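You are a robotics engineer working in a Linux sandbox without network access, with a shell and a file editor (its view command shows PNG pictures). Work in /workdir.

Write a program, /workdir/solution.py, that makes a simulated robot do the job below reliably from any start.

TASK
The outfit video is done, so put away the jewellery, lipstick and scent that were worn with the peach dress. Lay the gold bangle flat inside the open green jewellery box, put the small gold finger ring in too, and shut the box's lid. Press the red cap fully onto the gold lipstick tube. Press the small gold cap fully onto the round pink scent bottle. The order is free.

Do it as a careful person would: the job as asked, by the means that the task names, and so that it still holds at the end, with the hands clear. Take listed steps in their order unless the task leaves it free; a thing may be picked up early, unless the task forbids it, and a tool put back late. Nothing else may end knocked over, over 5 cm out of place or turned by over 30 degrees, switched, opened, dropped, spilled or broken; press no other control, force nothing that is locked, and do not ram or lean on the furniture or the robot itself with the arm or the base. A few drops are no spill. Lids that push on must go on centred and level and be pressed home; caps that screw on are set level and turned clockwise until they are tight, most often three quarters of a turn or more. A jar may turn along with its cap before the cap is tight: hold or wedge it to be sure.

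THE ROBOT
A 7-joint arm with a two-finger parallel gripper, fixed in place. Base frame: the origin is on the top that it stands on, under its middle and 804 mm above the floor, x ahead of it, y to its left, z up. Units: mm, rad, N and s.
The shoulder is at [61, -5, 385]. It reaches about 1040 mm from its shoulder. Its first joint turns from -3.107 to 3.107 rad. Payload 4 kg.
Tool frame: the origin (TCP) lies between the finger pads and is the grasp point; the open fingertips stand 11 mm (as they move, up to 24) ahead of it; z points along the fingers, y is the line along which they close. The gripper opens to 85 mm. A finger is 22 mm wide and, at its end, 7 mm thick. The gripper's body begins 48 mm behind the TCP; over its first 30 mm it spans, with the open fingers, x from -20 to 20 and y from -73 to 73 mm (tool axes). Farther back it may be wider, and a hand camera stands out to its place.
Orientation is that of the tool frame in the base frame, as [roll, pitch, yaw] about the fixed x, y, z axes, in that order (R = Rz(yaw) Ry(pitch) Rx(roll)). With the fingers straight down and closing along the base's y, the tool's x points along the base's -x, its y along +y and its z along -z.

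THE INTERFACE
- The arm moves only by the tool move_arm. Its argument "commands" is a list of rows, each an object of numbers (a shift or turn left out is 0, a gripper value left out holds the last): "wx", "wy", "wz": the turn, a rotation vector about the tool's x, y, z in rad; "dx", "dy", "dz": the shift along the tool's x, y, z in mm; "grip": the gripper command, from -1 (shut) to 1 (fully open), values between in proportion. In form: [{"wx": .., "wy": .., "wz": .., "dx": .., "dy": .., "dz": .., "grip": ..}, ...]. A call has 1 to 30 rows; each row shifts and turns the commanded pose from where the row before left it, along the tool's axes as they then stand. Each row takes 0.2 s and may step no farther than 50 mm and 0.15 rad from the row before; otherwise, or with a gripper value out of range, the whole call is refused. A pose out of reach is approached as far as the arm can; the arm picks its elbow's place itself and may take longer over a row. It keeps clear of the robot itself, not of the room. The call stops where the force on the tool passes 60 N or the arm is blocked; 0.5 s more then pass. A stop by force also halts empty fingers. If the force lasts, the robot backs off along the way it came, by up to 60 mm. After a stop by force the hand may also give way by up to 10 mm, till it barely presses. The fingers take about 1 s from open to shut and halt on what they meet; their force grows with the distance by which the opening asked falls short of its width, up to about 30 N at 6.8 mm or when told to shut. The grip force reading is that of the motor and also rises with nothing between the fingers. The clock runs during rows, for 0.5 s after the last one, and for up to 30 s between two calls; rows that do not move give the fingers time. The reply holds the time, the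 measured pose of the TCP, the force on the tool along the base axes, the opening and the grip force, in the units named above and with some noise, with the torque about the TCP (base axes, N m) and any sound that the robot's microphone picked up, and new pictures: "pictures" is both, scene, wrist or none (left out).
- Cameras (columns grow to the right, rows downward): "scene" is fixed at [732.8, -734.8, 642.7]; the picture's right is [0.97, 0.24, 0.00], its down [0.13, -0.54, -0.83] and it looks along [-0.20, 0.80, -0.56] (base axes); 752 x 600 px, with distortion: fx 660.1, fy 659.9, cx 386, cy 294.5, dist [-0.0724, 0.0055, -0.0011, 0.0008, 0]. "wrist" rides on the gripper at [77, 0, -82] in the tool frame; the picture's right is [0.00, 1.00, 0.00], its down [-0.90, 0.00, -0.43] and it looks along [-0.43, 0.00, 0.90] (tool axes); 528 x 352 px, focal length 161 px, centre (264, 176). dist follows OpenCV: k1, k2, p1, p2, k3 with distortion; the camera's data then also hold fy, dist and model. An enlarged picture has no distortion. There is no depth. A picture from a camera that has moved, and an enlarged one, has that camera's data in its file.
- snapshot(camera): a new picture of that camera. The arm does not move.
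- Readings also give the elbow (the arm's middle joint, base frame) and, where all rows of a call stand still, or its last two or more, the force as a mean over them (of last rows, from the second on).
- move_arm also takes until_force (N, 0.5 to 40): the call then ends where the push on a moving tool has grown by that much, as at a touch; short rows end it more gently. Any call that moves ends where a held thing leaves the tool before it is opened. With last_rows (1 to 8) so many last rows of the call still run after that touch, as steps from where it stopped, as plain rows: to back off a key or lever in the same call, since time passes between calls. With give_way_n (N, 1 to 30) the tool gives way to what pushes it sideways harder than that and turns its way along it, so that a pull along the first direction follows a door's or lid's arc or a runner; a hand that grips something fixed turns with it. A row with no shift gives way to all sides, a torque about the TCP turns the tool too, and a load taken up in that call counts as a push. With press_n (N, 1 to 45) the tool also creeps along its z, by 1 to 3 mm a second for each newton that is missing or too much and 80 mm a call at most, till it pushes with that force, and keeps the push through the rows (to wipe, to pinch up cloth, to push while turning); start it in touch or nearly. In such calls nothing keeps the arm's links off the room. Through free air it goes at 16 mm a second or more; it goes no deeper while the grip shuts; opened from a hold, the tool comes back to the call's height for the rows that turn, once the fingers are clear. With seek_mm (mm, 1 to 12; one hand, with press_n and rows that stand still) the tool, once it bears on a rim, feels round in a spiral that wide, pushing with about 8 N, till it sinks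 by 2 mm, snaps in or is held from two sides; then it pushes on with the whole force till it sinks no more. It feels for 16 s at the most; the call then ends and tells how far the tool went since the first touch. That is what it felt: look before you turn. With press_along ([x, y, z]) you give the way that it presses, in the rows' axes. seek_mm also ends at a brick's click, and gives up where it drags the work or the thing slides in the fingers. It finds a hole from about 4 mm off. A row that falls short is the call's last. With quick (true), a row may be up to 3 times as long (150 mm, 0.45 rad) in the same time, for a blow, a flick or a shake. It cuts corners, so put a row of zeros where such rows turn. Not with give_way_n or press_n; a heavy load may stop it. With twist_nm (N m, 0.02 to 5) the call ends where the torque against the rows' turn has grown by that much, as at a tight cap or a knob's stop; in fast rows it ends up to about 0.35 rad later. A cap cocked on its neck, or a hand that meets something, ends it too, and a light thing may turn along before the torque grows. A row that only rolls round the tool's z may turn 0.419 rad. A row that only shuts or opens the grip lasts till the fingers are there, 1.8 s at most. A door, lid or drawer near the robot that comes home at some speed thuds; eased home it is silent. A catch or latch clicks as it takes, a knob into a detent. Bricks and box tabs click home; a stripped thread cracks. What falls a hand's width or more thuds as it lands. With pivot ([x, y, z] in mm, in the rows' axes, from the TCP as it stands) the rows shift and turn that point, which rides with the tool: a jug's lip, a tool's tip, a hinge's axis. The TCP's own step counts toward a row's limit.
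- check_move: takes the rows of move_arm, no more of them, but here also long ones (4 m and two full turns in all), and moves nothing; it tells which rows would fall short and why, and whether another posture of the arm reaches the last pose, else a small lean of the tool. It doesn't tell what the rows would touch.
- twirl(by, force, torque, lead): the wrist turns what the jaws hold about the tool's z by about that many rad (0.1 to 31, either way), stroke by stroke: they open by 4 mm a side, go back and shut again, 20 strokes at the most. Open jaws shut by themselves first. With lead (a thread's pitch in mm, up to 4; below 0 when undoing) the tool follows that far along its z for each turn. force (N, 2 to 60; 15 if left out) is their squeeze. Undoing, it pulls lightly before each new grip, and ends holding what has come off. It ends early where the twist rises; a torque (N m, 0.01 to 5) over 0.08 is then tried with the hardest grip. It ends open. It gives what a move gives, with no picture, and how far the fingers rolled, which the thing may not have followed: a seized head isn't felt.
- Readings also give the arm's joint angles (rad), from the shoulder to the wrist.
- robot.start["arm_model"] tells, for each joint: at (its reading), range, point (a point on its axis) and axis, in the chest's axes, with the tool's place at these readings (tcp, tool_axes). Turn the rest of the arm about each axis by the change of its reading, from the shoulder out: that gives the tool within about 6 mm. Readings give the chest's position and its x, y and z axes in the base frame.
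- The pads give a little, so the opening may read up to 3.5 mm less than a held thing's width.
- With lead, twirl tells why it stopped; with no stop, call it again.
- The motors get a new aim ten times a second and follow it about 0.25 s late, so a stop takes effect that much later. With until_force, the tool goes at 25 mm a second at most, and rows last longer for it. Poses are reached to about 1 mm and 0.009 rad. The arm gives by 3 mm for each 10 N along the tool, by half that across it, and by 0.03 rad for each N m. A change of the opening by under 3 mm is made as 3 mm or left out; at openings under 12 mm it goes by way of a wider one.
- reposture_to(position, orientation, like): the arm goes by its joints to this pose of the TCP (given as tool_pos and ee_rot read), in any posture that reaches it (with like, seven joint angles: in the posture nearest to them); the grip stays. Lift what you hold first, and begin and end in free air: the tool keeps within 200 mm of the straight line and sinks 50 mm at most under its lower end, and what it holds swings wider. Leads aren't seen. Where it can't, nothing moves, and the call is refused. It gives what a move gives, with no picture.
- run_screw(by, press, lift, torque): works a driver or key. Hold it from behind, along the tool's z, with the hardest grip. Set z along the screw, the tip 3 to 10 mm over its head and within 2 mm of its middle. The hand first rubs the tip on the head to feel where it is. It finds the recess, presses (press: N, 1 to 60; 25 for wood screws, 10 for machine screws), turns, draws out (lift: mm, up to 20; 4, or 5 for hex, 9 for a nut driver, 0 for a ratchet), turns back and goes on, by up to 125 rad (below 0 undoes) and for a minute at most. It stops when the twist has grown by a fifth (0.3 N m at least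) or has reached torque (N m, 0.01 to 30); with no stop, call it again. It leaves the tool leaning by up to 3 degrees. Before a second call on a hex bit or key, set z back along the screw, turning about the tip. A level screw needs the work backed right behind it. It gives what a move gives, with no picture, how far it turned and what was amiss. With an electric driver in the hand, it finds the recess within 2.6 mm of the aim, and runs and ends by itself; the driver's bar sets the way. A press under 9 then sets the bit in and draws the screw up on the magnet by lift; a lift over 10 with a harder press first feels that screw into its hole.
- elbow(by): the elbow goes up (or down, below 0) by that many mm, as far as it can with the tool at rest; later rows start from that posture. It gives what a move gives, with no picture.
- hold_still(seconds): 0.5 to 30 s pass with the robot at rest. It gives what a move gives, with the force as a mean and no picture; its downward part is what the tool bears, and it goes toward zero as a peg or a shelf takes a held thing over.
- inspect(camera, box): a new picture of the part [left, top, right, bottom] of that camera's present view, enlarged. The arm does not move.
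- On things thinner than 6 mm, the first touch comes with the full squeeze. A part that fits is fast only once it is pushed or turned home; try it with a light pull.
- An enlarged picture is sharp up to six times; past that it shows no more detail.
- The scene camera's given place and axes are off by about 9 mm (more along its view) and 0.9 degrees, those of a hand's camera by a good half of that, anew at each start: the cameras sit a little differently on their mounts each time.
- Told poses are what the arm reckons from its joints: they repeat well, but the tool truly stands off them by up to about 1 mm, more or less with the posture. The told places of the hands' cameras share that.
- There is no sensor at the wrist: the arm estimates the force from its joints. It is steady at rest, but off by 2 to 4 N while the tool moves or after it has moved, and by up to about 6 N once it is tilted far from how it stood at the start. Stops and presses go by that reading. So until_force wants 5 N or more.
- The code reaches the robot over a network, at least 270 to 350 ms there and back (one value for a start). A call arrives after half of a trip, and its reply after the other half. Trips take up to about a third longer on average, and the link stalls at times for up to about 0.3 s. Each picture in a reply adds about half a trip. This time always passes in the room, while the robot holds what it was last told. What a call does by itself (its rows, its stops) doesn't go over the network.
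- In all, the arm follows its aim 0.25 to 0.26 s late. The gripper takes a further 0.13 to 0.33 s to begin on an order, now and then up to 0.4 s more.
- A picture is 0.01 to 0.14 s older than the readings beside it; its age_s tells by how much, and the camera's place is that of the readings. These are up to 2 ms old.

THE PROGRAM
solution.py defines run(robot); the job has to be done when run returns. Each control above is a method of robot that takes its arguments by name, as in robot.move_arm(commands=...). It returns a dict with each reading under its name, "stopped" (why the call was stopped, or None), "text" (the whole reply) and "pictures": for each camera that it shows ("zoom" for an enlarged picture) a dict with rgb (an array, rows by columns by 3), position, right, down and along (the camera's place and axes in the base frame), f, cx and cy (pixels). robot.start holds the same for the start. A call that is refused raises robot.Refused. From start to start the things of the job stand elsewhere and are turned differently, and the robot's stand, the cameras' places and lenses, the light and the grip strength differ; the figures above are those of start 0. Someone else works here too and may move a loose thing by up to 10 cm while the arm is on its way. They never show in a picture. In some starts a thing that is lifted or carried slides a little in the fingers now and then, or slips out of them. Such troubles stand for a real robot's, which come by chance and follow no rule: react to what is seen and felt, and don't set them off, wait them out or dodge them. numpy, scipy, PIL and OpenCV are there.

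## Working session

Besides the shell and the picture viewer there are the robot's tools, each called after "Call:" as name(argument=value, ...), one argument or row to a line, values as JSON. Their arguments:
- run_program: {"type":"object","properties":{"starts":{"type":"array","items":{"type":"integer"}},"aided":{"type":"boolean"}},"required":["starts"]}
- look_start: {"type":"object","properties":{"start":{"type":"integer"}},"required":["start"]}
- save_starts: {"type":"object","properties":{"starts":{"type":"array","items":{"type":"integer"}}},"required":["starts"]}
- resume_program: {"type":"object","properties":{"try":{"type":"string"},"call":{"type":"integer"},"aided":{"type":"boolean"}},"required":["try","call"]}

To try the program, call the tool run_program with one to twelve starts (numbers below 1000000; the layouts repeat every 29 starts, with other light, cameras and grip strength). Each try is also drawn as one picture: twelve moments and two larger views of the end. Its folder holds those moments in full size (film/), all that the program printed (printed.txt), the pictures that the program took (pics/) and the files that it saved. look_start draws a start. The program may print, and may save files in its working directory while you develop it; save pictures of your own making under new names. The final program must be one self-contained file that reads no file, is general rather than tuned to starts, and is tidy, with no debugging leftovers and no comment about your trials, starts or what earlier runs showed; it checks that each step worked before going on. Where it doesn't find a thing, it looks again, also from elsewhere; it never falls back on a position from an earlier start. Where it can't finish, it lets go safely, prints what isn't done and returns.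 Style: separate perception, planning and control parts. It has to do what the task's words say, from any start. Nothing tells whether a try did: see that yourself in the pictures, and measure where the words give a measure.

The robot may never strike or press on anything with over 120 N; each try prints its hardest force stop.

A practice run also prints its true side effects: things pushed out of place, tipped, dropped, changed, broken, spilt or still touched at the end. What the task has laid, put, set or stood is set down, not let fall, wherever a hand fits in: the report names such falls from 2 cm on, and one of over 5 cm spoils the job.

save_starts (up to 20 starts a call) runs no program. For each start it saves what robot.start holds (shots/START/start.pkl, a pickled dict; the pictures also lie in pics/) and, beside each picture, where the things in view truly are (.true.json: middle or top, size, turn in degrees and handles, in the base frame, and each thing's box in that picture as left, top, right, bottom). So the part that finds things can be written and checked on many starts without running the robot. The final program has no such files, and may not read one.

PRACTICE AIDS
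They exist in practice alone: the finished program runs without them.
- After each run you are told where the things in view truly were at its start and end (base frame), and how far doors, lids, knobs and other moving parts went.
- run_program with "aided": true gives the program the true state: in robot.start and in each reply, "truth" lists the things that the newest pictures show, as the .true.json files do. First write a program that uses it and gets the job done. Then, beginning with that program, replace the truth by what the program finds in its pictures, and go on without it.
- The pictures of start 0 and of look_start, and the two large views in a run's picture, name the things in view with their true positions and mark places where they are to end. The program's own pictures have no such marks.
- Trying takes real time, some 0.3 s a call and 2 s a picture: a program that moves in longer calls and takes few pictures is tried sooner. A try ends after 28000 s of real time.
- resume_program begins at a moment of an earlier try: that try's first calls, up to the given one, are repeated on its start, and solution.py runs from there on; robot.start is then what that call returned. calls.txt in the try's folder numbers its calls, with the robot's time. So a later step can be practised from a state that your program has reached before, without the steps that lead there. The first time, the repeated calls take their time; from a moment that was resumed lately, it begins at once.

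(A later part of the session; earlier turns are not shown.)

```bash
cd /workdir && cat src/a_head.py src/b_shapes.py src/c_vision.py
```

```text
"""Put the bangle and the ring into the jewellery box, shut it, and cap the lipstick and the scent.

Parts: shapes and geometry, perception, planning, control, and the job that ties them together.
Units are mm, rad and N; places are in the base frame unless a name says otherwise.
"""
import copy
import itertools
from contextlib import suppress
from dataclasses import dataclass, replace
from functools import cached_property, lru_cache

import cv2
import numpy as np
from scipy.optimize import least_squares
from scipy.spatial import cKDTree
from scipy.spatial.transform import Rotation

UP = np.array([0.0, 0.0, 1.0])


class Setback(Exception):
    """A step did not work out; the job looks again and retries."""


# ======================================================================================
# Geometry, and the shapes of the things and of the hand
# ======================================================================================

def turn(vector):
    return Rotation.from_rotvec(vector).as_matrix()


def angle_between(a, b):
    """The size of the turn from one orientation to another."""
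    return Rotation.from_matrix(a.T @ b).magnitude()


def wrap(angle):
    return (angle + np.pi) % (2 * np.pi) - np.pi


def bearing(angle):
    return np.array([np.cos(angle), np.sin(angle), 0.0])


def flat_distance(a, b):
    return float(np.hypot(a[0] - b[0], a[1] - b[1]))


@dataclass(frozen=True)
class Pose:
    """A place and an orientation, whose columns are the axes."""
    p: np.ndarray
    R: np.ndarray

    def apply(self, points):
        return np.asarray(points) @ self.R.T + self.p

    def local(self, points):
        return (np.asarray(points) - self.p) @ self.R

    def shifted(self, by):
        return Pose(self.p + by, self.R)

    def inverse(self):
        return Pose(-self.R.T @ self.p, self.R.T)

    def __matmul__(self, other):
        return Pose(self.apply(other.p), self.R @ other.R)


ORIGIN = Pose(np.zeros(3), np.eye(3))


def level(place, yaw=0.0):
    return Pose(np.asarray(place, float), turn(UP * yaw))


def tool_pose(reading):
    return Pose(np.array(reading["tool_pos"], float), Rotation.from_euler("xyz", reading["ee_rot"]).as_matrix())


def lathe(*profile):
    """Points of a round solid about z, from its (radius, height) pairs."""
    circle = np.array([bearing(a) for a in np.linspace(0, 2 * np.pi, 40, endpoint=False)])
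    return np.vstack([circle * radius + UP * height for radius, height in profile])


def block(low, high, bevel=0.0):
    """Corner points of a block with bevelled edges."""
    corners = np.array(list(itertools.product(*zip(low, high))), float)
    inward = np.sign(corners.mean(0) - corners) * bevel
    return np.vstack([corners + inward * (1 - axis) for axis in np.eye(3)])


def hoop(radius, wire, pieces=16):
    """Convex pieces of a hoop that lies on z = 0."""
    around = np.linspace(0, 2 * np.pi, 12, endpoint=False)
    cuts = [np.outer(radius + wire * np.cos(around), bearing(a)) + np.outer(wire + wire * np.sin(around), UP)
            for a in np.linspace(0, 2 * np.pi, pieces + 1)]
    return [np.vstack(pair) for pair in zip(cuts, cuts[1:])]


BOX_HALF = np.array([54.0, 79.2])
BOX_INNER_HALF = np.array([46.0, 70.0])
BOX_HEIGHT = 50.0
BOX_FLOOR = 6.0
HINGE = np.array([55.0, 0.0, 51.0])
LID_FRONT = -62.5
LID_TOP = 59.5
LID_OPEN = np.radians(100)
LID_SHUT = 0.03           # the largest angle that is measured on a shut lid
KNOB = np.array([-40.0, 0.0, LID_TOP])
KNOB_WIDTH = 14
PAD_HALF = 11.0

BANGLE, RING, BOX = "bangle", "ring", "jewellery box"
LIPSTICK, RED_CAP, BOTTLE, GOLD_CAP = "lipstick", "red cap", "scent bottle", "gold cap"
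HOOPS = (BANGLE, RING)
TALL_THINGS = (BOX, BOTTLE, LIPSTICK, RED_CAP)


@dataclass(frozen=True)
class Socket:
    """Where a cap goes: the thing that takes it, and heights on that thing."""
    base: str
    rim: float            # where the cap's mouth meets the part that guides it
    home: float           # where the mouth is once the cap is on


SOCKETS = {RED_CAP: Socket(LIPSTICK, 45.5, 28.5), GOLD_CAP: Socket(BOTTLE, 67.5, 56.0)}

# Each thing as convex, coloured parts; its origin is the middle of its foot.
SHAPES = {
    BOX: [("green", block([*-BOX_HALF, 0], [*BOX_HALF, BOX_HEIGHT], 1.5)),
          ("green", block([LID_FRONT, -BOX_HALF[1], HINGE[2]], [*BOX_HALF, LID_TOP], 1.5)),
          ("gold", lathe((4.5, 0), (6.9, 11), (6.3, 13), (4.4, 14)) + KNOB)],
    BOTTLE: [("pink", lathe((21, 4), (23, 10), (22, 44), (19, 52))),
             ("gold", lathe((7.1, 55.1), (7.1, 66.4)))],
    LIPSTICK: [("gold", lathe((9.3, 0), (9.3, 27.9))),
               ("gold", lathe((7.5, 27.9), (7.5, 44.8))),
               ("red", lathe((5.8, 44.8), (5.8, 57.8), (0.5, 61.6)))],
    RED_CAP: [("red", lathe((9.6, 0), (9.6, 38.7), (9.1, 39.2)))],
    BANGLE: [("gold", piece) for piece in hoop(32.6, 2.8, 16)],
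    GOLD_CAP: [("gold", lathe((10.5, 0), (10.5, 20.0), (10.0, 20.5)))],
    RING: [("gold", piece) for piece in hoop(10.5, 1.9, 12)],
}


@dataclass(frozen=True)
class Thing:
    """A thing of the job at a pose. `lid` is the opening angle of the box."""
    name: str
    pose: Pose
    lid: float = LID_OPEN

    @cached_property
    def height(self):
        return max(points[:, 2].max() for _, points in SHAPES[self.name])

    @cached_property
    def radius(self):
        return max(np.hypot(points[:, 0], points[:, 1]).max() for _, points in SHAPES[self.name])

    @property
    def axis(self):
        return self.pose.R[:, 2]

    @property
    def middle(self):
        return self.pose.apply(UP * self.height / 2)

    @property
    def lid_pose(self):
        """Takes points of the shut lid to where they are now."""
        swing = turn([0, self.lid, 0])
        return self.pose @ Pose(HINGE - swing @ HINGE, swing)

    def parts(self):
        frames = [self.pose] * len(SHAPES[self.name])
        if self.name == BOX:
            frames[1:] = [self.lid_pose] * 2
        return [(colour, frame.apply(points)) for frame, (colour, points) in zip(frames, SHAPES[self.name])]

    def blocks(self):
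        """Blocks that hold the thing, as (frame, low corner, high corner); the box's leave its inside free."""
        shapes = [points for _, points in SHAPES[self.name]]
        if self.name != BOX:
            frames = [level(np.zeros(3), np.arctan2(*points.mean(0)[1::-1])) for points in shapes]
            shapes = [frame.local(points) for frame, points in zip(frames, shapes)]
            return [(self.pose @ frame, points.min(0), points.max(0)) for frame, points in zip(frames, shapes)]
        (x, y), (inner_x, inner_y), z = BOX_HALF + 1, BOX_INNER_HALF, BOX_HEIGHT
        walls = [((-x, -y, 0), (-inner_x, y, z)), ((inner_x, -y, 0), (x, y, z)),
                 ((-x, -y, 0), (x, -inner_y, z)), ((-x, inner_y, 0), (x, y, z))]
        lid = [(self.lid_pose, points.min(0), points.max(0)) for points in shapes[1:]]
        return [(self.pose, *np.array(pair)) for pair in walls] + lid

    def landmark(self):
        """Points of the part that places the thing best in a picture."""
        return next(points for colour, points in self.parts() if colour != "pink")

    def screens(self):
        """Convex point sets with which the thing may hide others."""
        if self.name == BOX:
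            return [frame.apply(block(low, high)) for frame, low, high in self.blocks()]
        return [points for _, points in self.parts()]

    def points(self):
        return np.vstack([points for _, points in self.parts()])

    def nudged(self, by):
        """The thing shifted by[:3], turned about its middle by[3:6], and its lid swung by[6]."""
        swing = turn(by[3:6])
        pose = Pose(self.middle + by[:3] + swing @ (self.pose.p - self.middle), swing @ self.pose.R)
        return Thing(self.name, pose, self.lid + by[6])

    def shifted(self, by):
        return replace(self, pose=self.pose.shifted(by))



def fingertip(opening):
    """How far the fingertips stand ahead of the TCP."""
    return float(np.interp(opening, [0, 15, 25, 40, 60, 85], [23.9, 24.0, 23.8, 22.4, 18.8, 11.0]))


def surface(low, high, step):
    """Points on the faces of a block."""
    axes = [np.linspace(a, b, int(np.ceil((b - a) / step)) + 1) for a, b in zip(low, high)]
    grid = np.array(list(itertools.product(*axes)))
    return grid[np.any(np.isclose(grid, low) | np.isclose(grid, high), axis=1)]


@lru_cache(maxsize=None)
def hand_points(opening):
    """Points on the hand, in the tool frame."""
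    tip, pad, knuckle = fingertip(opening), opening / 2, 63 + opening / 9
    finger = np.array([(11, pad, tip - 38), (11, pad, tip), (11, pad + 7.5, tip), (11, pad + 7.5, tip - 6),
                       (11, pad + 14, tip - 9), (11, pad + 20, tip - 33), (14, pad + 32, tip - 45),
                       (20, knuckle, -56), (20, knuckle, -92)])
    edge = np.vstack([np.linspace(a, b, int(np.linalg.norm(b - a) / 6) + 2) for a, b in zip(finger, finger[1:])])
    fingers = [edge * [x, y, 1] for x in (-1, 0, 1) for y in (-1, 1)]
    body = lathe((22, -45), (30, -62), (39, -75), (39, -100), (42, -120), (49, -140), (49, -165), (49, -200))[::2]
    fittings = [surface((64, -18, -120), (108, 18, -74), 13), surface((30, -50, -167), (82, 50, -132), 20),
                surface((-60, -20, -123), (-38, 20, -85), 14)]
    return np.vstack([*fingers, body, *fittings])


def hand_screens(opening):
    """The two halves of the hand that stand in its camera's view, as convex point sets in the tool frame."""
    points = hand_points(opening)
    points = points[points[:, 2] > -70] * [1.1, 1, 1] + UP
    return [points[points[:, 1] * side >= 0] for side in (-1, 1)]


# ======================================================================================
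# Perception
# ======================================================================================

# How far a colour's tint has to drop across an outline for that to count as an edge.
EDGE_CONTRAST = {"gold": 0.13, "red": 0.2, "pink": 0.2, "green": 0.12}


class View:
    """A picture without distortion, and the camera that took it."""

    def __init__(self, rgb, pose, f, centre):
        self.rgb, self.pose, self.f, self.centre = rgb, pose, f, np.asarray(centre, float)

    @classmethod
    def of(cls, picture):
        rgb, f, cx, cy = picture["rgb"], picture["f"], picture["cx"], picture["cy"]
        if "dist" in picture:
            lens = np.array([[f, 0, cx], [0, picture.get("fy", f), cy], [0, 0, 1]])
            ideal = np.array([[f, 0, cx], [0, f, cy], [0, 0, 1]])
            rgb = cv2.undistort(rgb, lens, np.asarray(picture["dist"], float), None, ideal)
        axes = Rotation.from_matrix(np.column_stack([picture["right"], picture["down"], picture["along"]]))
        return cls(rgb, Pose(np.asarray(picture["position"], float), axes.as_matrix()), f, (cx - 0.5, cy - 0.5))

    @classmethod
    def joined(cls, tiles):
        """One view from equally enlarged parts of a camera's picture."""
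        centre = np.max([tile.centre for tile in tiles], axis=0)
        corners = [np.round(centre - tile.centre).astype(int) for tile in tiles]
        width, height = np.max(corners, axis=0) + tiles[0].size
        rgb = np.zeros((height, width, 3), np.uint8)
        for tile, (left, top) in zip(tiles, corners):
            rgb[top:top + tile.size[1], left:left + tile.size[0]] = tile.rgb
        return cls(rgb, tiles[0].pose, tiles[0].f, centre)

    @property
    def size(self):
        return np.array(self.rgb.shape[1::-1])

    def placed(self, pose):
        """The same picture with the camera's pose given in another frame."""
        view = copy.copy(self)
        view.pose = pose
        return view

    def project(self, points):
        local = self.pose.local(points)
        return self.centre + self.f * local[..., :2] / np.maximum(local[..., 2:], 1e-3)

    def depth(self, point):
        return self.pose.local(point)[2]

    def contains(self, pixels, margin=0):
        return np.all((pixels >= margin) & (pixels <= self.size - 1 - margin), axis=-1)

    def at_height(self, pixel, z):
        """Where the ray of a pixel comes down to a height; None if it does not."""
        ray = self.pose.R @ np.append((np.asarray(pixel) - self.centre) / self.f, 1)
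        if ray[2] > -0.1 or z > self.pose.p[2]:
            return None
        return self.pose.p + ray * (z - self.pose.p[2]) / ray[2]

    @cached_property
    def tints(self):
        """For each colour a map that grows with likeness to it, whatever the brightness."""
        light = np.log(cv2.GaussianBlur(self.rgb.astype(np.float32), (0, 0), 0.7) + 12)
        warm, yellow = light[..., 0] - light[..., 1], light[..., 1] - light[..., 2]
        return {"gold": yellow, "red": warm, "pink": warm - yellow, "green": -warm}

    @cached_property
    def colours(self):
        """For each colour a map from 0 to 1 of how surely a pixel has it."""
        def ramp(values, low, high):
            return np.clip((values - low) / (high - low), 0, 1)

        def around(values):
            small = cv2.resize(values, None, fx=1 / 8, fy=1 / 8, interpolation=cv2.INTER_AREA)
            small = cv2.medianBlur(np.clip(small * 100 + 100, 0, 255).astype(np.uint8), 25)
            return (cv2.resize(small, tuple(self.size)).astype(np.float32) - 100) / 100

        warm, yellow, pink = self.tints["red"], self.tints["gold"], self.tints["pink"]
        return {"gold": ramp(yellow - around(yellow), 0.08, 0.26) * ramp(yellow, 0.25, 0.45) * ramp(-pink, -0.05, 0.15),
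                "red": ramp(warm, 0.55, 0.8) * ramp(pink, 0.3, 0.6),
                "pink": ramp(pink, 0.25, 0.45) * ramp(-yellow, -0.2, -0.05) * ramp(warm, 0.2, 0.35),
                "green": ramp(-warm, -0.04, 0.08)}


def paint(view, thing, corner, size):
    """Masks, by colour, of the visible parts of a thing in a window of the view."""
    parts = sorted(thing.parts(), key=lambda part: -np.linalg.norm(part[1].mean(0) - view.pose.p))
    masks = {colour: np.zeros(size[::-1], np.uint8) for colour, _ in parts}
    for colour, points in parts:
        hull = cv2.convexHull(np.round((view.project(points) - corner) * 16).astype(np.int32))
        for name, mask in masks.items():
            cv2.fillConvexPoly(mask, hull, 255 * (name == colour), cv2.LINE_8, 4)
    return {colour: mask > 0 for colour, mask in masks.items()}


def stencil(view, thing):
    """Weights, by colour, that sum a colour inside a thing's outline less that around it; and their corner."""
    pixels = view.project(thing.points())
    extent = np.ptp(pixels, axis=0)
    if extent.max() < 6 or extent.max() > view.size.max():
        return None, None
    rim = int(np.clip(0.12 * extent.min(), 2, 12))
    corner = np.floor(pixels.min(0)).astype(int) - rim - 1
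    masks = paint(view, thing, corner, tuple(np.ceil(extent).astype(int) + 2 * rim + 3))
    whole = np.any(list(masks.values()), axis=0)
    near = cv2.distanceTransform((~whole).astype(np.uint8), cv2.DIST_L2, 3)
    band = (near > 1) & (near <= rim + 1)
    shares = {colour: np.sqrt(mask.sum()) for colour, mask in masks.items() if mask.any()}
    weights = {colour: (masks[colour] / masks[colour].sum() - band / band.sum()) * share / sum(shares.values())
               for colour, share in shares.items()}
    return {colour: weight.astype(np.float32) for colour, weight in weights.items()}, corner


def window(image, corner, size):
    """A part of an image, with zeros where it lies outside."""
    shift = np.float32([[1, 0, -corner[0]], [0, 1, -corner[1]]])
    return cv2.warpAffine(image, shift, (int(size[0]), int(size[1])), flags=cv2.INTER_NEAREST)


def match(view, colours, thing, reach):
    """Slide a thing level by up to `reach` pixels to where it fits the colours best: (score, thing)."""
    weights, corner = stencil(view, thing)
    if weights is None:
        return 0.0, thing
    size = np.array(next(iter(weights.values())).shape[::-1]) + 2 * reach
    scores = sum(cv2.matchTemplate(window(colours[colour], corner - reach, size), weight, cv2.TM_CCORR)
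                 for colour, weight in weights.items())
    _, score, _, best = cv2.minMaxLoc(scores)
    middle = view.at_height(view.project(thing.middle) + best - reach, thing.middle[2])
    return (0.0, thing) if middle is None else (score, thing.shifted(middle - thing.middle))


def detect(view, colours, guesses, allowed, keep=3):
    """The best places, as (score, thing), for a thing that stands in one of the guessed attitudes."""
    cell = 32
    main = colours[SHAPES[guesses[0].name][0][0]]
    mass = cv2.boxFilter(main, -1, (2 * cell, 2 * cell), normalize=False)
    found = []
    for pixel in itertools.product(*(range(cell, side + cell, 2 * cell) for side in view.size)):
        pixel = np.minimum(pixel, view.size - 1)
        if mass[pixel[1], pixel[0]] < 10:
            continue
        for guess in guesses:
            middle = view.at_height(pixel, guess.middle[2])
            if middle is not None and allowed(middle, 2 * cell * view.depth(middle) / view.f):
                score, thing = match(view, colours, guess.shifted(middle - guess.middle), cell + 4)
                if score > 0.15:
                    found.append((score, thing))
    found = [match(view, colours, thing, 8) for _, thing in sorted(found, key=lambda hit: -hit[0])[:8 * keep]]
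    best = []
    for score, thing in sorted(found, key=lambda hit: -hit[0]):
        if allowed(thing.middle, 0) and all(flat_distance(thing.middle, other.middle) > thing.radius for _, other in best):
            best.append((score, thing))
    return best[:keep]


@dataclass
class Outline:
    """Points on the predicted outline of a thing, and the edges that the picture shows near them."""
    ends: np.ndarray      # pairs of indices into the thing's points
    along: np.ndarray     # how far each outline point lies from the first to the second
    normals: np.ndarray
    edges: np.ndarray
    seen: np.ndarray      # whether an edge was found
    trust: np.ndarray

    def misfit(self, pixels):
        points = pixels[self.ends[:, 0]] * (1 - self.along[:, None]) + pixels[self.ends[:, 1]] * self.along[:, None]
        return np.sum((points - self.edges) * self.normals, axis=1)


def find_edges(tint, points, normals, reach, contrast):
    """Along each normal, where the tint drops most clearly near the point: (offsets, found)."""
    offsets = np.arange(-reach - 3, reach + 3.01, 0.5)
    grid = (points[:, None] + offsets[None, :, None] * normals[:, None]).astype(np.float32)
    profile = cv2.remap(tint, grid[..., 0], grid[..., 1], cv2.INTER_LINEAR, borderMode=cv2.BORDER_REPLICATE)
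    drop = profile[:, :-10] - profile[:, 10:]
    slope = profile[:, 3:-7] - profile[:, 7:-3]
    offsets = offsets[5:-5]
    merit = np.minimum(slope, 2 * contrast) + 0.3 * slope
    merit *= (1 - 0.5 * (offsets / (reach + 1)) ** 2) * (drop > contrast)
    peaks = (slope[:, 1:-1] >= slope[:, :-2]) & (slope[:, 1:-1] > slope[:, 2:])
    merit = merit[:, 1:-1] * peaks
    rows, best = np.arange(len(points)), merit.argmax(1) + 1
    before, at, after = (slope[rows, best + k] for k in (-1, 0, 1))
    shift = (before - after) / np.minimum(before - 2 * at + after, -1e-6) / 2
    return offsets[best] + 0.5 * np.clip(shift, -1, 1), merit.max(1) > 0.4 * contrast


def trace(view, thing, reach, screens):
    """The Outline of a thing, left out where its own parts or the `screens` (convex point sets) hide it."""
    parts = thing.parts()
    starts = np.cumsum([0] + [len(points) for _, points in parts])
    parts += [(None, points) for points in screens if view.pose.local(points)[:, 2].min() > 5]
    pixels = [view.project(points) for _, points in parts]
    ranges = [np.linalg.norm(points.mean(0) - view.pose.p) for _, points in parts]
    hulls = [cv2.convexHull(p.astype(np.float32), returnPoints=False)[:, 0] for p in pixels]
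    sides = []
    for p, hull in zip(pixels, hulls):
        step = p[np.roll(hull, -1)] - p[hull]
        length = np.maximum(np.linalg.norm(step, axis=1), 1e-9)
        sides.append((p[hull], step, length, step[:, ::-1] * [1, -1] / length[:, None]))
    pieces = []
    for k, (colour, _) in enumerate(parts[:len(starts) - 1]):
        first, step, length, normal = sides[k]
        total = np.append(0, np.cumsum(length))
        marks = np.arange(1.0, total[-1], max(2.5, total[-1] / 300))
        side = np.searchsorted(total, marks) - 1
        along = (marks - total[side]) / length[side]
        points = first[side] + step[side] * along[:, None]
        shown = view.contains(points, 3)
        for j, (other, _) in enumerate(parts):
            if j != k and (other == colour or ranges[j] < ranges[k]):
                beyond = points + 1.5 * normal[side]
                shown &= np.max(beyond @ sides[j][3].T - np.sum(sides[j][0] * sides[j][3], axis=1), axis=1) > 0.3
        if shown.any():
            side, along, points = side[shown], along[shown], points[shown]
            offsets, seen = find_edges(view.tints[colour], points, normal[side], reach, EDGE_CONTRAST[colour])
            ends = np.column_stack([hulls[k][side], np.roll(hulls[k], -1)[side]]) + starts[k]
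            # Glass has no crisp outline: its colour tells the bottle, but only the neck places it.
            trust = np.full(len(seen), 0.002 if colour == "pink" else 0.2)
            pieces.append((ends, along, normal[side], points + offsets[:, None] * normal[side], seen, trust))
    return Outline(*map(np.concatenate, zip(*pieces))) if pieces else None


@dataclass
class Fit:
    thing: Thing
    support: float        # the share of the outline that lies on an edge, in the view where that is least


def fit(views, thing, freedom, slack, screens=()):
    """Move a thing until its outline lies on the edges of the views.

    `freedom` is how far it may be off in each value of Thing.nudged (0 holds that value), and `slack` how
    far its outline may be off at first.
    """
    spread = np.pad(np.array(freedom, float), (0, 7 - len(freedom)))
    units = np.diag(spread)[spread > 0]
    scales = [view.f / max(view.depth(thing.middle), 20) for view in views]

    def misfits(values):
        points = thing.nudged(values @ units).points()
        return [outline.misfit(view.project(points)) for view, outline in zip(views, outlines)]

    values = np.zeros(len(units))
    for reach in [*np.geomspace(slack, 0.4, 6), 0.4]:
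        reaches = [max(2.5, reach * scale) for scale in scales]
        outlines = [trace(view, thing.nudged(values @ units), pixels, screens) for view, pixels in zip(views, reaches)]
        if not all(outline and outline.seen.any() for outline in outlines):
            return Fit(thing, 0.0)
        seen = np.concatenate([outline.seen for outline in outlines])
        widths = np.repeat(reaches, [len(outline.seen) for outline in outlines]) / 3
        trust = np.concatenate([outline.trust for outline in outlines])[seen]
        for _ in range(3):
            errors, *probes = [(np.concatenate(misfits(values + step)) / widths)[seen]
                               for step in [0, *1e-3 * np.eye(len(values))]]
            slopes = (np.column_stack(probes) - errors[:, None]) / 1e-3
            weights = trust / (1 + errors ** 2)
            normal = slopes.T @ (slopes * weights[:, None]) + np.eye(len(values))
            values = values - np.linalg.solve(normal, slopes.T @ (weights * errors) + values)
    support = min(np.average(outline.seen & (np.abs(errors) < max(1.5, 0.7 * scale)), weights=outline.trust)
                  for outline, errors, scale in zip(outlines, misfits(values), scales))
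    return Fit(thing.nudged(values @ units), float(support))
```

Call:
run_program(
  starts=[100,101,102,103,104,105,106,107,108,109,110,111],
  aided=true,
)

```text
start 100: the program ran to its end; ended at 455 s after 298 calls; force stops 0; side effects: none; picture: runs/024_start100/film.png
truly, at the start (base frame, mm): bangle middle [607.0, -169.0, -1.0], turned -139.0 degrees; jewellery box top [583.0, 7.0, 2.0], turned 169.0 degrees; ring middle [770.0, -114.0, -2.0], turned 45.0 degrees; jewellery box middle [583.0, 7.0, 21.0], turned 169.0 degrees; jewellery box lid middle [515.0, 21.0, 105.0], turned to 100.0 degrees (shut 0.0, open 100.0); red lipstick middle [238.0, 326.0, 28.0], turned -35.0 degrees; rose scent bottle middle [847.0, -379.0, 31.0], turned -153.0 degrees; boot lace end middle [209.0, -412.0, 177.0]; polish lid middle [410.0, -170.0, 11.0], turned 135.0 degrees; polish tin middle [410.0, -170.0, 4.0], turned 135.0 degrees; boot lace end middle [154.0, -357.0, 177.0]; polish dauber middle [354.0, -99.0, 33.0], turned 135.0 degrees; shoe brush middle [301.0, -194.0, 16.0], turned 140.0 degrees; boot lace end middle [135.0, -331.0, 177.0]; laced boot middle [192.0, -377.0, 114.0], turned -135.0 degrees; boot lace end middle [79.0, -275.0, 177.0]
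truly, at the end (base frame, mm): jewellery box middle [581.0, 6.0, 21.0], turned 169.0 degrees; jewellery box lid middle [585.0, 5.0, 52.0], turned to -0.0 degrees (shut 0.0, open 100.0); red lipstick middle [238.0, 326.0, 28.0], turned -35.0 degrees; rose scent bottle middle [846.0, -379.0, 31.0], turned -153.0 degrees; rose scent cap middle [846.0, -379.0, 63.0], turned 90.0 degrees; second bench drawer middle [838.0, -424.0, -131.0], slid to 0.0 (shut 0.0, open 340.0); right yoke tassel cord middle [733.0, -626.0, 1.0]; right neck tassel cord middle [700.0, -694.0, 1.0]; left neck tassel cord middle [663.0, -716.0, 1.0]; polish lid middle [410.0, -170.0, 11.0], turned 135.0 degrees; polish tin middle [410.0, -170.0, 4.0], turned 135.0 degrees; left yoke tassel cord middle [599.0, -752.0, 1.0]
truly, parts that move: jewellery box lid turns from 0 (shut) to 100 (open) degrees: 100 at the start, -0 to 100 on the way, -0 at the end; second bench drawer slides from 0 (shut) to 340 (open) mm: 0 at the start, 0 to 0 on the way, 0 at the end; fourth bench drawer slides from 0 (shut) to 340 (open) mm: 0 at the start, 0 to 0 on the way, 0 at the end; third bench drawer slides from 0 (shut) to 340 (open) mm: -0 at the start, -0 to -0 on the way, -0 at the end
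All done.

start 101: the program ran to its end; ended at 515 s after 301 calls; force stops 0; side effects: none; picture: runs/024_start101/film.png
truly, at the start (base frame, mm): bangle middle [800.0, -308.0, -1.0], turned -71.0 degrees; jewellery box top [616.0, -91.0, 2.0], turned -126.0 degrees; ring middle [619.0, -317.0, -2.0], turned 123.0 degrees; jewellery box middle [616.0, -91.0, 21.0], turned -126.0 degrees; jewellery box lid middle [576.0, -148.0, 105.0], turned to 100.0 degrees (shut 0.0, open 100.0); red lipstick middle [150.0, 332.0, 28.0], turned -72.0 degrees; rose scent bottle middle [659.0, -253.0, 31.0], turned 48.0 degrees; polish lid middle [339.0, -170.0, 11.0], turned 135.0 degrees; polish dauber middle [283.0, -99.0, 33.0], turned 135.0 degrees; polish tin middle [339.0, -170.0, 4.0], turned 135.0 degrees; rose scent cap middle [771.0, -233.0, 7.0], turned 135.0 degrees; third bench drawer middle [410.0, -67.0, -131.0], slid to -0.0 (shut 0.0, open 340.0); shoe brush middle [230.0, -194.0, 16.0], turned 140.0 degrees
truly, at the end (base frame, mm): jewellery box middle [616.0, -93.0, 21.0], turned -125.0 degrees; jewellery box lid middle [618.0, -90.0, 52.0], turned to -0.0 degrees (shut 0.0, open 100.0); red lipstick middle [150.0, 332.0, 28.0], turned -72.0 degrees; rose scent bottle middle [659.0, -253.0, 31.0], turned 49.0 degrees; rose scent cap middle [659.0, -253.0, 63.0], turned 120.0 degrees; polish lid middle [339.0, -170.0, 11.0], turned 135.0 degrees; polish tin middle [339.0, -170.0, 4.0], turned 135.0 degrees; polish dauber middle [283.0, -99.0, 33.0], turned 135.0 degrees; second bench drawer middle [767.0, -424.0, -131.0], slid to 0.0 (shut 0.0, open 340.0); third bench drawer middle [410.0, -67.0, -131.0], slid to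 -0.0 (shut 0.0, open 340.0); right yoke tassel cord middle [662.0, -626.0, 1.0]
truly, parts that move: jewellery box lid turns from 0 (shut) to 100 (open) degrees: 100 at the start, -0 to 100 on the way, -0 at the end; third bench drawer slides from 0 (shut) to 340 (open) mm: -0 at the start, -0 to -0 on the way, -0 at the end; fourth bench drawer slides from 0 (shut) to 340 (open) mm: 0 at the start, 0 to 0 on the way, 0 at the end; second bench drawer slides from 0 (shut) to 340 (open) mm: 0 at the start, 0 to 0 on the way, 0 at the end
All done.

start 102: the program ran to its end; ended at 569 s after 333 calls; force stops 0; side effects: none; picture: runs/024_start102/film.png
truly, at the start (base frame, mm): bangle middle [479.0, -89.0, 3.0], turned 107.0 degrees; jewellery box top [661.0, 49.0, 6.0], turned -108.0 degrees; ring middle [616.0, -69.0, 2.0], turned -79.0 degrees; jewellery box middle [661.0, 49.0, 25.0], turned -108.0 degrees; jewellery box lid middle [640.0, -17.0, 109.0], turned to 100.0 degrees (shut 0.0, open 100.0); red lipstick middle [828.0, 30.0, 32.0], turned 166.0 degrees; rose scent bottle middle [468.0, 3.0, 35.0], turned 6.0 degrees; boot lace end middle [611.0, 494.0, 181.0]; boot lace end middle [689.0, 494.0, 181.0]; boot lace end middle [721.0, 489.0, 181.0]; laced boot middle [647.0, 481.0, 118.0], turned 90.0 degrees; polish lid middle [640.0, 180.0, 15.0], turned 0.0 degrees; polish tin middle [640.0, 180.0, 8.0], turned 0.0 degrees; shoe brush middle [700.0, 275.0, 20.0], turned 5.0 degrees; boot lace end middle [799.0, 489.0, 181.0]; polish dauber middle [730.0, 170.0, 37.0], turned 0.0 degrees
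truly, at the end (base frame, mm): jewellery box middle [660.0, 48.0, 25.0], turned -108.0 degrees; jewellery box lid middle [661.0, 52.0, 56.0], turned to -0.0 degrees (shut 0.0, open 100.0); red lipstick middle [830.0, 31.0, 32.0], turned 166.0 degrees; rose scent bottle middle [468.0, 3.0, 35.0], turned 6.0 degrees; rose scent cap middle [468.0, 3.0, 67.0], turned 15.0 degrees; polish lid middle [640.0, 180.0, 15.0], turned 0.0 degrees; polish tin middle [640.0, 180.0, 8.0], turned 0.0 degrees; third bench drawer middle [663.0, 58.0, -127.0], slid to -0.0 (shut 0.0, open 340.0); polish dauber middle [730.0, 170.0, 37.0], turned 0.0 degrees; red lipstick cap middle [830.0, 31.0, 49.0], turned 61.0 degrees; second bench drawer middle [158.0, 58.0, -127.0], slid to 0.0 (shut 0.0, open 340.0); shoe brush middle [700.0, 275.0, 20.0], turned 5.0 degrees
truly, parts that move: jewellery box lid turns from 0 (shut) to 100 (open) degrees: 100 at the start, -0 to 100 on the way, -0 at the end; third bench drawer slides from 0 (shut) to 340 (open) mm: -0 at the start, -0 to -0 on the way, -0 at the end; second bench drawer slides from 0 (shut) to 340 (open) mm: 0 at the start, 0 to 0 on the way, 0 at the end; fourth bench drawer slides from 0 (shut) to 340 (open) mm: 0 at the start, 0 to 0 on the way, 0 at the end
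All done.

start 103: the program ran to its end; ended at 768 s after 433 calls; force stops 0; side effects: ring was let fall 4 cm into its place; picture: runs/024_start103/film.png
truly, at the start (base frame, mm): bangle middle [612.0, -212.0, -1.0], turned -43.0 degrees; jewellery box top [400.0, -10.0, 2.0], turned -49.0 degrees; ring middle [595.0, -71.0, -2.0], turned 77.0 degrees; jewellery box middle [400.0, -10.0, 21.0], turned -49.0 degrees; jewellery box lid middle [446.0, -62.0, 105.0], turned to 100.0 degrees (shut 0.0, open 100.0); red lipstick middle [301.0, 98.0, 28.0], turned -5.0 degrees; rose scent bottle middle [687.0, -342.0, 31.0], turned -99.0 degrees; red lipstick cap middle [240.0, 212.0, 16.0], turned 135.0 degrees
truly, at the end (base frame, mm): bangle middle [411.0, -1.0, 5.0], turned 13.0 degrees; jewellery box top [400.0, -10.0, 2.0], turned -49.0 degrees; ring middle [445.0, 41.0, 13.0], turned 135.0 degrees; jewellery box middle [400.0, -10.0, 21.0], turned -49.0 degrees; jewellery box lid middle [446.0, -62.0, 105.0], turned to 100.0 degrees (shut 0.0, open 100.0); red lipstick middle [300.0, 98.0, 28.0], turned -5.0 degrees; rose scent bottle middle [687.0, -342.0, 31.0], turned -99.0 degrees; polish dauber middle [283.0, -99.0, 33.0], turned 135.0 degrees; polish lid middle [339.0, -170.0, 11.0], turned 135.0 degrees; red lipstick cap middle [300.0, 98.0, 45.0], turned 120.0 degrees; polish tin middle [339.0, -170.0, 4.0], turned 135.0 degrees; shoe brush middle [230.0, -194.0, 16.0], turned 140.0 degrees
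truly, parts that move: jewellery box lid turns from 0 (shut) to 100 (open) degrees: 100 at the start, 100 to 100 on the way, 100 at the end; second bench drawer slides from 0 (shut) to 340 (open) mm: 0 at the start, 0 to 0 on the way, 0 at the end; third bench drawer slides from 0 (shut) to 340 (open) mm: -0 at the start, -0 to -0 on the way, -0 at the end; fourth bench drawer slides from 0 (shut) to 340 (open) mm: 0 at the start, 0 to 0 on the way, 0 at the end
Setback: the arm stopped in row 7: the held thing left the tool; the commanded pose is now the measured one.
Setback: the hand cannot take the ring as it lies.
Setback: the hand cannot take the ring as it lies.
Setback: the hand cannot take the ring as it lies.
Setback: the hand cannot take the ring as it lies.
Setback: the hand cannot take the ring as it lies.
Setback: the hand cannot take the ring as it lies.
Setback: the hand cannot take the ring as it lies.
Setback: the hand cannot take the ring as it lies.
Setback: the hand cannot take the ring as it lies.
Setback: the hand cannot take the ring as it lies.
Setback: the hand cannot take the ring as it lies.
Not done: the ring is not in the box; the lid is not shut.

start 104: the program ran to its end; ended at 497 s after 298 calls; force stops 0; side effects: none; picture: runs/024_start104/film.png
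truly, at the start (base frame, mm): bangle middle [744.0, -25.0, -1.0], turned 62.0 degrees; jewellery box top [563.0, 120.0, 2.0], turned -60.0 degrees; ring middle [573.0, -255.0, -2.0], turned -23.0 degrees; jewellery box middle [563.0, 120.0, 21.0], turned -60.0 degrees; jewellery box lid middle [598.0, 60.0, 105.0], turned to 100.0 degrees (shut 0.0, open 100.0); red lipstick middle [322.0, 192.0, 28.0], turned 2.0 degrees; rose scent bottle middle [808.0, -331.0, 31.0], turned -119.0 degrees; boot lace end middle [280.0, -412.0, 177.0]; boot lace end middle [224.0, -357.0, 177.0]; boot lace end middle [205.0, -331.0, 177.0]; laced boot middle [263.0, -377.0, 114.0], turned -135.0 degrees; boot lace end middle [150.0, -275.0, 177.0]; shoe brush middle [371.0, -194.0, 16.0], turned 140.0 degrees; polish lid middle [481.0, -170.0, 11.0], turned 135.0 degrees; polish tin middle [481.0, -170.0, 4.0], turned 135.0 degrees; laced boot middle [185.0, -292.0, 114.0], turned -135.0 degrees
truly, at the end (base frame, mm): jewellery box middle [564.0, 119.0, 21.0], turned -59.0 degrees; jewellery box lid middle [562.0, 122.0, 52.0], turned to -0.0 degrees (shut 0.0, open 100.0); red lipstick middle [322.0, 192.0, 28.0], turned 2.0 degrees; rose scent bottle middle [808.0, -331.0, 31.0], turned -119.0 degrees; polish lid middle [481.0, -170.0, 11.0], turned 135.0 degrees; polish dauber middle [424.0, -99.0, 33.0], turned 135.0 degrees; polish tin middle [481.0, -170.0, 4.0], turned 135.0 degrees; shoe brush middle [371.0, -194.0, 16.0], turned 140.0 degrees; boot lace end middle [280.0, -412.0, 177.0]; boot lace end middle [224.0, -357.0, 177.0]; boot lace end middle [205.0, -331.0, 177.0]; boot lace end middle [150.0, -275.0, 177.0]; laced boot middle [263.0, -377.0, 114.0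], turned -135.0 degrees; rose scent cap middle [808.0, -331.0, 63.0], turned 91.0 degrees
truly, parts that move: jewellery box lid turns from 0 (shut) to 100 (open) degrees: 100 at the start, -0 to 100 on the way, -0 at the end; third bench drawer slides from 0 (shut) to 340 (open) mm: -0 at the start, -0 to -0 on the way, -0 at the end; second bench drawer slides from 0 (shut) to 340 (open) mm: 0 at the start, 0 to 0 on the way, 0 at the end; fourth bench drawer slides from 0 (shut) to 340 (open) mm: 0 at the start, 0 to 0 on the way, 0 at the end
All done.

start 105: the program ran to its end; ended at 598 s after 332 calls; force stops 0; side effects: none; picture: runs/024_start105/film.png
truly, at the start (base frame, mm): bangle middle [762.0, -322.0, 3.0], turned 51.0 degrees; jewellery box top [453.0, 99.0, 6.0], turned 66.0 degrees; ring middle [383.0, -122.0, 2.0], turned -100.0 degrees; jewellery box middle [453.0, 99.0, 25.0], turned 66.0 degrees; jewellery box lid middle [481.0, 162.0, 109.0], turned to 100.0 degrees (shut 0.0, open 100.0); red lipstick middle [337.0, -17.0, 32.0], turned 12.0 degrees; rose scent bottle middle [774.0, -468.0, 35.0], turned 30.0 degrees; polish dauber middle [354.0, -170.0, 37.0], turned 135.0 degrees; polish lid middle [410.0, -240.0, 15.0], turned 135.0 degrees; polish tin middle [410.0, -240.0, 8.0], turned 135.0 degrees; shoe brush middle [301.0, -265.0, 20.0], turned 140.0 degrees; red lipstick cap middle [311.0, 141.0, 20.0], turned 135.0 degrees
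truly, at the end (base frame, mm): jewellery box middle [452.0, 103.0, 25.0], turned 66.0 degrees; jewellery box lid middle [451.0, 99.0, 56.0], turned to -0.0 degrees (shut 0.0, open 100.0); red lipstick middle [337.0, -17.0, 32.0], turned 12.0 degrees; rose scent bottle middle [774.0, -468.0, 35.0], turned 30.0 degrees; rose scent cap middle [774.0, -468.0, 67.0], turned 135.0 degrees; right yoke tassel cord middle [733.0, -696.0, 5.0]; right neck tassel cord middle [700.0, -764.0, 5.0]; polish lid middle [410.0, -240.0, 15.0], turned 135.0 degrees; left neck tassel cord middle [663.0, -787.0, 5.0]; polish tin middle [410.0, -240.0, 8.0], turned 135.0 degrees; left yoke tassel cord middle [599.0, -823.0, 5.0]; shoe brush middle [301.0, -265.0, 20.0], turned 140.0 degrees; polish dauber middle [354.0, -170.0, 37.0], turned 135.0 degrees
truly, parts that move: jewellery box lid turns from 0 (shut) to 100 (open) degrees: 100 at the start, -0 to 100 on the way, -0 at the end; third bench drawer slides from 0 (shut) to 340 (open) mm: -0 at the start, -0 to -0 on the way, -0 at the end; fourth bench drawer slides from 0 (shut) to 340 (open) mm: 0 at the start, 0 to 0 on the way, 0 at the end
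Setback: the arm stopped in row 29: the held thing left the tool; the commanded pose is now the measured one.
All done.

start 106: the program ran to its end; ended at 623 s after 353 calls; force stops 0; side effects: none; picture: runs/024_start106/film.png
truly, at the start (base frame, mm): bangle middle [687.0, -229.0, -1.0], turned -112.0 degrees; jewellery box top [413.0, 163.0, 2.0], turned -53.0 degrees; ring middle [508.0, -177.0, -2.0], turned 93.0 degrees; jewellery box middle [413.0, 163.0, 21.0], turned -53.0 degrees; jewellery box lid middle [454.0, 107.0, 105.0], turned to 100.0 degrees (shut 0.0, open 100.0); red lipstick middle [547.0, 119.0, 28.0], turned 96.0 degrees; rose scent bottle middle [652.0, -95.0, 31.0], turned 31.0 degrees; red lipstick cap middle [311.0, 212.0, 16.0], turned 135.0 degrees; polish dauber middle [354.0, -99.0, 33.0], turned 135.0 degrees
truly, at the end (base frame, mm): jewellery box middle [414.0, 161.0, 21.0], turned -53.0 degrees; jewellery box lid middle [412.0, 165.0, 52.0], turned to -0.0 degrees (shut 0.0, open 100.0); red lipstick middle [548.0, 120.0, 28.0], turned 96.0 degrees; rose scent bottle middle [652.0, -95.0, 31.0], turned 31.0 degrees; rose scent cap middle [652.0, -95.0, 63.0], turned 60.0 degrees; red lipstick cap middle [548.0, 120.0, 45.0], turned 73.0 degrees; polish dauber middle [354.0, -99.0, 33.0], turned 135.0 degrees; polish lid middle [410.0, -170.0, 11.0], turned 135.0 degrees; polish tin middle [410.0, -170.0, 4.0], turned 135.0 degrees
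truly, parts that move: jewellery box lid turns from 0 (shut) to 100 (open) degrees: 100 at the start, -0 to 100 on the way, -0 at the end; third bench drawer slides from 0 (shut) to 340 (open) mm: -0 at the start, -0 to -0 on the way, -0 at the end; second bench drawer slides from 0 (shut) to 340 (open) mm: 0 at the start, 0 to 0 on the way, 0 at the end; fourth bench drawer slides from 0 (shut) to 340 (open) mm: 0 at the start, 0 to 0 on the way, 0 at the end
Setback: the arm stopped in row 28: the held thing left the tool; the commanded pose is now the measured one.
All done.

start 107: the program ran to its end; ended at 474 s after 293 calls; force stops 0; side effects: none; picture: runs/024_start107/film.png
truly, at the start (base frame, mm): bangle middle [531.0, -136.0, -1.0], turned -82.0 degrees; jewellery box top [333.0, 97.0, 2.0], turned 55.0 degrees; ring middle [586.0, -281.0, -2.0], turned -15.0 degrees; jewellery box middle [333.0, 97.0, 21.0], turned 55.0 degrees; jewellery box lid middle [373.0, 154.0, 105.0], turned to 100.0 degrees (shut 0.0, open 100.0); red lipstick middle [167.0, 242.0, 28.0], turned 20.0 degrees; rose scent bottle middle [717.0, -327.0, 31.0], turned -77.0 degrees; boot lace end middle [138.0, -412.0, 177.0]; polish lid middle [339.0, -170.0, 11.0], turned 135.0 degrees; polish tin middle [339.0, -170.0, 4.0], turned 135.0 degrees; boot lace end middle [83.0, -357.0, 177.0]; shoe brush middle [230.0, -194.0, 16.0], turned 140.0 degrees; boot lace end middle [64.0, -331.0, 177.0]; polish dauber middle [283.0, -99.0, 33.0], turned 135.0 degrees; laced boot middle [121.0, -377.0, 114.0], turned -135.0 degrees; boot lace end middle [9.0, -275.0, 177.0]
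truly, at the end (base frame, mm): jewellery box middle [335.0, 99.0, 21.0], turned 55.0 degrees; jewellery box lid middle [333.0, 96.0, 52.0], turned to -0.0 degrees (shut 0.0, open 100.0); red lipstick middle [167.0, 241.0, 28.0], turned 20.0 degrees; rose scent bottle middle [717.0, -327.0, 31.0], turned -77.0 degrees; rose scent cap middle [717.0, -327.0, 63.0], turned 121.0 degrees; right yoke tassel cord middle [662.0, -626.0, 1.0]; polish lid middle [339.0, -170.0, 11.0], turned 135.0 degrees; polish tin middle [339.0, -170.0, 4.0], turned 135.0 degrees; right neck tassel cord middle [629.0, -694.0, 1.0]; left neck tassel cord middle [592.0, -716.0, 1.0]; polish dauber middle [283.0, -99.0, 33.0], turned 135.0 degrees; shoe brush middle [230.0, -194.0, 16.0], turned 140.0 degrees
truly, parts that move: jewellery box lid turns from 0 (shut) to 100 (open) degrees: 100 at the start, -0 to 100 on the way, -0 at the end; third bench drawer slides from 0 (shut) to 340 (open) mm: -0 at the start, -0 to -0 on the way, -0 at the end
All done.

start 108: the program ran to its end; ended at 505 s after 303 calls; force stops 0; side effects: none; picture: runs/024_start108/film.png
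truly, at the start (base frame, mm): bangle middle [660.0, -181.0, -1.0], turned 180.0 degrees; jewellery box top [368.0, 110.0, 2.0], turned 42.0 degrees; ring middle [535.0, -95.0, -2.0], turned -10.0 degrees; jewellery box middle [368.0, 110.0, 21.0], turned 42.0 degrees; jewellery box lid middle [419.0, 157.0, 105.0], turned to 100.0 degrees (shut 0.0, open 100.0); red lipstick middle [321.0, -62.0, 28.0], turned 104.0 degrees; rose scent bottle middle [827.0, -449.0, 31.0], turned 35.0 degrees; polish lid middle [375.0, -205.0, 11.0], turned 135.0 degrees; polish dauber middle [318.0, -134.0, 33.0], turned 135.0 degrees; polish tin middle [375.0, -205.0, 4.0], turned 135.0 degrees; shoe brush middle [265.0, -230.0, 16.0], turned 140.0 degrees; rose scent cap middle [806.0, -269.0, 7.0], turned 135.0 degrees
truly, at the end (base frame, mm): red lipstick middle [321.0, -63.0, 28.0], turned 104.0 degrees; rose scent bottle middle [827.0, -449.0, 31.0], turned 35.0 degrees; rose scent cap middle [827.0, -449.0, 63.0], turned 165.0 degrees; right yoke tassel cord middle [698.0, -661.0, 1.0]; right neck tassel cord middle [664.0, -729.0, 1.0]; left neck tassel cord middle [628.0, -751.0, 1.0]; left yoke tassel cord middle [564.0, -787.0, 1.0]; polish lid middle [375.0, -205.0, 11.0], turned 135.0 degrees; polish tin middle [375.0, -205.0, 4.0], turned 135.0 degrees
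truly, parts that move: jewellery box lid turns from 0 (shut) to 100 (open) degrees: 100 at the start, 0 to 100 on the way, -0 at the end; fourth bench drawer slides from 0 (shut) to 340 (open) mm: 0 at the start, 0 to 0 on the way, 0 at the end; third bench drawer slides from 0 (shut) to 340 (open) mm: -0 at the start, -0 to -0 on the way, -0 at the end
All done.

start 109: the program ran to its end; ended at 491 s after 293 calls; force stops 0; side effects: none; picture: runs/024_start109/film.png
truly, at the start (base frame, mm): bangle middle [735.0, -199.0, 3.0], turned 36.0 degrees; jewellery box top [511.0, -35.0, 6.0], turned -21.0 degrees; ring middle [438.0, -141.0, 2.0], turned 64.0 degrees; jewellery box middle [511.0, -35.0, 25.0], turned -21.0 degrees; jewellery box lid middle [575.0, -60.0, 109.0], turned to 100.0 degrees (shut 0.0, open 100.0); red lipstick middle [348.0, 14.0, 32.0], turned 3.0 degrees; rose scent bottle middle [889.0, -484.0, 35.0], turned 74.0 degrees; boot lace end middle [209.0, -483.0, 181.0]; laced boot middle [192.0, -448.0, 118.0], turned -135.0 degrees; laced boot middle [114.0, -363.0, 118.0], turned -135.0 degrees; shoe brush middle [301.0, -265.0, 20.0], turned 140.0 degrees; polish lid middle [410.0, -240.0, 15.0], turned 135.0 degrees; polish tin middle [410.0, -240.0, 8.0], turned 135.0 degrees; polish dauber middle [354.0, -170.0, 37.0], turned 135.0 degrees
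truly, at the end (base frame, mm): jewellery box middle [514.0, -37.0, 25.0], turned -21.0 degrees; jewellery box lid middle [510.0, -36.0, 56.0], turned to -0.0 degrees (shut 0.0, open 100.0); red lipstick middle [347.0, 14.0, 32.0], turned 3.0 degrees; rose scent bottle middle [889.0, -485.0, 35.0], turned 74.0 degrees; rose scent cap middle [889.0, -485.0, 67.0], turned 104.0 degrees; right yoke tassel cord middle [733.0, -696.0, 5.0]; right neck tassel cord middle [700.0, -764.0, 5.0]; left neck tassel cord middle [663.0, -787.0, 5.0]
truly, parts that move: jewellery box lid turns from 0 (shut) to 100 (open) degrees: 100 at the start, -0 to 100 on the way, -0 at the end; third bench drawer slides from 0 (shut) to 340 (open) mm: -0 at the start, -0 to -0 on the way, -0 at the end
All done.

start 110: the program ran to its end; ended at 1469 s after 915 calls; force stops 0; side effects: none; picture: runs/024_start110/film.png
truly, at the start (base frame, mm): bangle middle [800.0, -108.0, -1.0], turned 161.0 degrees; jewellery box top [560.0, 62.0, 2.0], turned 147.0 degrees; ring middle [713.0, -23.0, -2.0], turned 84.0 degrees; jewellery box middle [560.0, 62.0, 21.0], turned 147.0 degrees; jewellery box lid middle [502.0, 100.0, 105.0], turned to 100.0 degrees (shut 0.0, open 100.0); red lipstick middle [448.0, 258.0, 28.0], turned 34.0 degrees; rose scent bottle middle [648.0, -187.0, 31.0], turned 137.0 degrees; red lipstick cap middle [346.0, 247.0, 16.0], turned 135.0 degrees
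truly, at the end (base frame, mm): bangle middle [569.0, 75.0, 5.0], turned -126.0 degrees; jewellery box top [560.0, 62.0, 2.0], turned 147.0 degrees; ring middle [713.0, -23.0, -2.0], turned 84.0 degrees; jewellery box middle [560.0, 62.0, 21.0], turned 147.0 degrees; jewellery box lid middle [502.0, 100.0, 105.0], turned to 100.0 degrees (shut 0.0, open 100.0); red lipstick middle [448.0, 258.0, 28.0], turned 34.0 degrees; rose scent bottle middle [648.0, -187.0, 31.0], turned 137.0 degrees; polish lid middle [445.0, -134.0, 11.0], turned 135.0 degrees; polish tin middle [445.0, -134.0, 4.0], turned 135.0 degrees; polish dauber middle [389.0, -64.0, 33.0], turned 135.0 degrees; shoe brush middle [336.0, -159.0, 16.0], turned 140.0 degrees; rose scent cap middle [877.0, -198.0, 7.0], turned 135.0 degrees; boot lace end middle [244.0, -377.0, 177.0]; laced boot middle [227.0, -342.0, 114.0], turned -135.0 degrees; boot lace end middle [189.0, -321.0, 177.0]; boot lace end middle [170.0, -295.0, 177.0]
truly, parts that move: jewellery box lid turns from 0 (shut) to 100 (open) degrees: 100 at the start, 100 to 100 on the way, 100 at the end; third bench drawer slides from 0 (shut) to 340 (open) mm: -0 at the start, -0 to -0 on the way, -0 at the end; second bench drawer slides from 0 (shut) to 340 (open) mm: 0 at the start, 0 to 0 on the way, 0 at the end; fourth bench drawer slides from 0 (shut) to 340 (open) mm: 0 at the start, 0 to 0 on the way, 0 at the end
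Looking round: the ring is not to be seen.
Setback: the hand cannot take the ring as it lies.
Setback: the hand cannot take the ring as it lies.
Setback: the hand cannot take the ring as it lies.
Setback: the hand cannot take the ring as it lies.
Setback: the red cap is not where it was.
Setback: the red cap is not where it was.
Setback: the red cap is not where it was.
Setback: the red cap is not where it was.
Setback: the scent bottle is not where it was.
Setback: the scent bottle is not where it was.
Setback: the scent bottle is not where it was.
Setback: the scent bottle is not where it was.
Setback: the hand cannot take the ring as it lies.
Setback: the hand cannot take the ring as it lies.
Setback: the hand cannot take the ring as it lies.
Setback: the hand cannot take the ring as it lies.
Setback: the red cap is not where it was.
Setback: the red cap is not where it was.
Setback: the red cap is not where it was.
Setback: the red cap is not where it was.
Setback: the scent bottle is not where it was.
Setback: the scent bottle is not where it was.
Setback: the scent bottle is not where it was.
Setback: the scent bottle is not where it was.
Setback: the hand cannot take the ring as it lies.
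Setback: the ring is not where it was.
Setback: the hand cannot take the ring as it lies.
Setback: the hand cannot take the ring as it lies.
Setback: the red cap is not where it was.
Setback: the red cap is not where it was.
Setback: the red cap is not where it was.
Setback: the red cap is not where it was.
Setback: the scent bottle is not where it was.
Setback: the scent bottle is not where it was.
Setback: the scent bottle is not where it was.
Setback: the scent bottle is not where it was.
Not done: the ring is not in the box; the lid is not shut; the lipstick is not capped; the scent is not capped.

start 111: the program ran to its end; ended at 513 s after 304 calls; force stops 0; side effects: none; picture: runs/024_start111/film.png
truly, at the start (base frame, mm): bangle middle [778.0, -151.0, -1.0], turned -95.0 degrees; jewellery box top [520.0, 51.0, 2.0], turned 19.0 degrees; ring middle [664.0, -43.0, -2.0], turned 59.0 degrees; jewellery box middle [520.0, 51.0, 21.0], turned 19.0 degrees; jewellery box lid middle [586.0, 73.0, 105.0], turned to 100.0 degrees (shut 0.0, open 100.0); red lipstick middle [460.0, 219.0, 28.0], turned -91.0 degrees; rose scent bottle middle [856.0, -320.0, 31.0], turned 18.0 degrees; red lipstick cap middle [311.0, 212.0, 16.0], turned 135.0 degrees
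truly, at the end (base frame, mm): jewellery box middle [507.0, 45.0, 21.0], turned 19.0 degrees; jewellery box lid middle [503.0, 44.0, 52.0], turned to -0.0 degrees (shut 0.0, open 100.0); red lipstick middle [460.0, 219.0, 28.0], turned -91.0 degrees; rose scent bottle middle [856.0, -320.0, 31.0], turned 18.0 degrees; rose scent cap middle [856.0, -320.0, 63.0], turned 120.0 degrees; right yoke tassel cord middle [733.0, -626.0, 1.0]; right neck tassel cord middle [700.0, -694.0, 1.0]; polish lid middle [410.0, -170.0, 11.0], turned 135.0 degrees; polish tin middle [410.0, -170.0, 4.0], turned 135.0 degrees; left neck tassel cord middle [663.0, -716.0, 1.0]
truly, parts that move: jewellery box lid turns from 0 (shut) to 100 (open) degrees: 100 at the start, -0 to 100 on the way, -0 at the end; third bench drawer slides from 0 (shut) to 340 (open) mm: -0 at the start, -0 to -0 on the way, -0 at the end; fourth bench drawer slides from 0 (shut) to 340 (open) mm: 0 at the start, 0 to 0 on the way, 0 at the end
All done.
```

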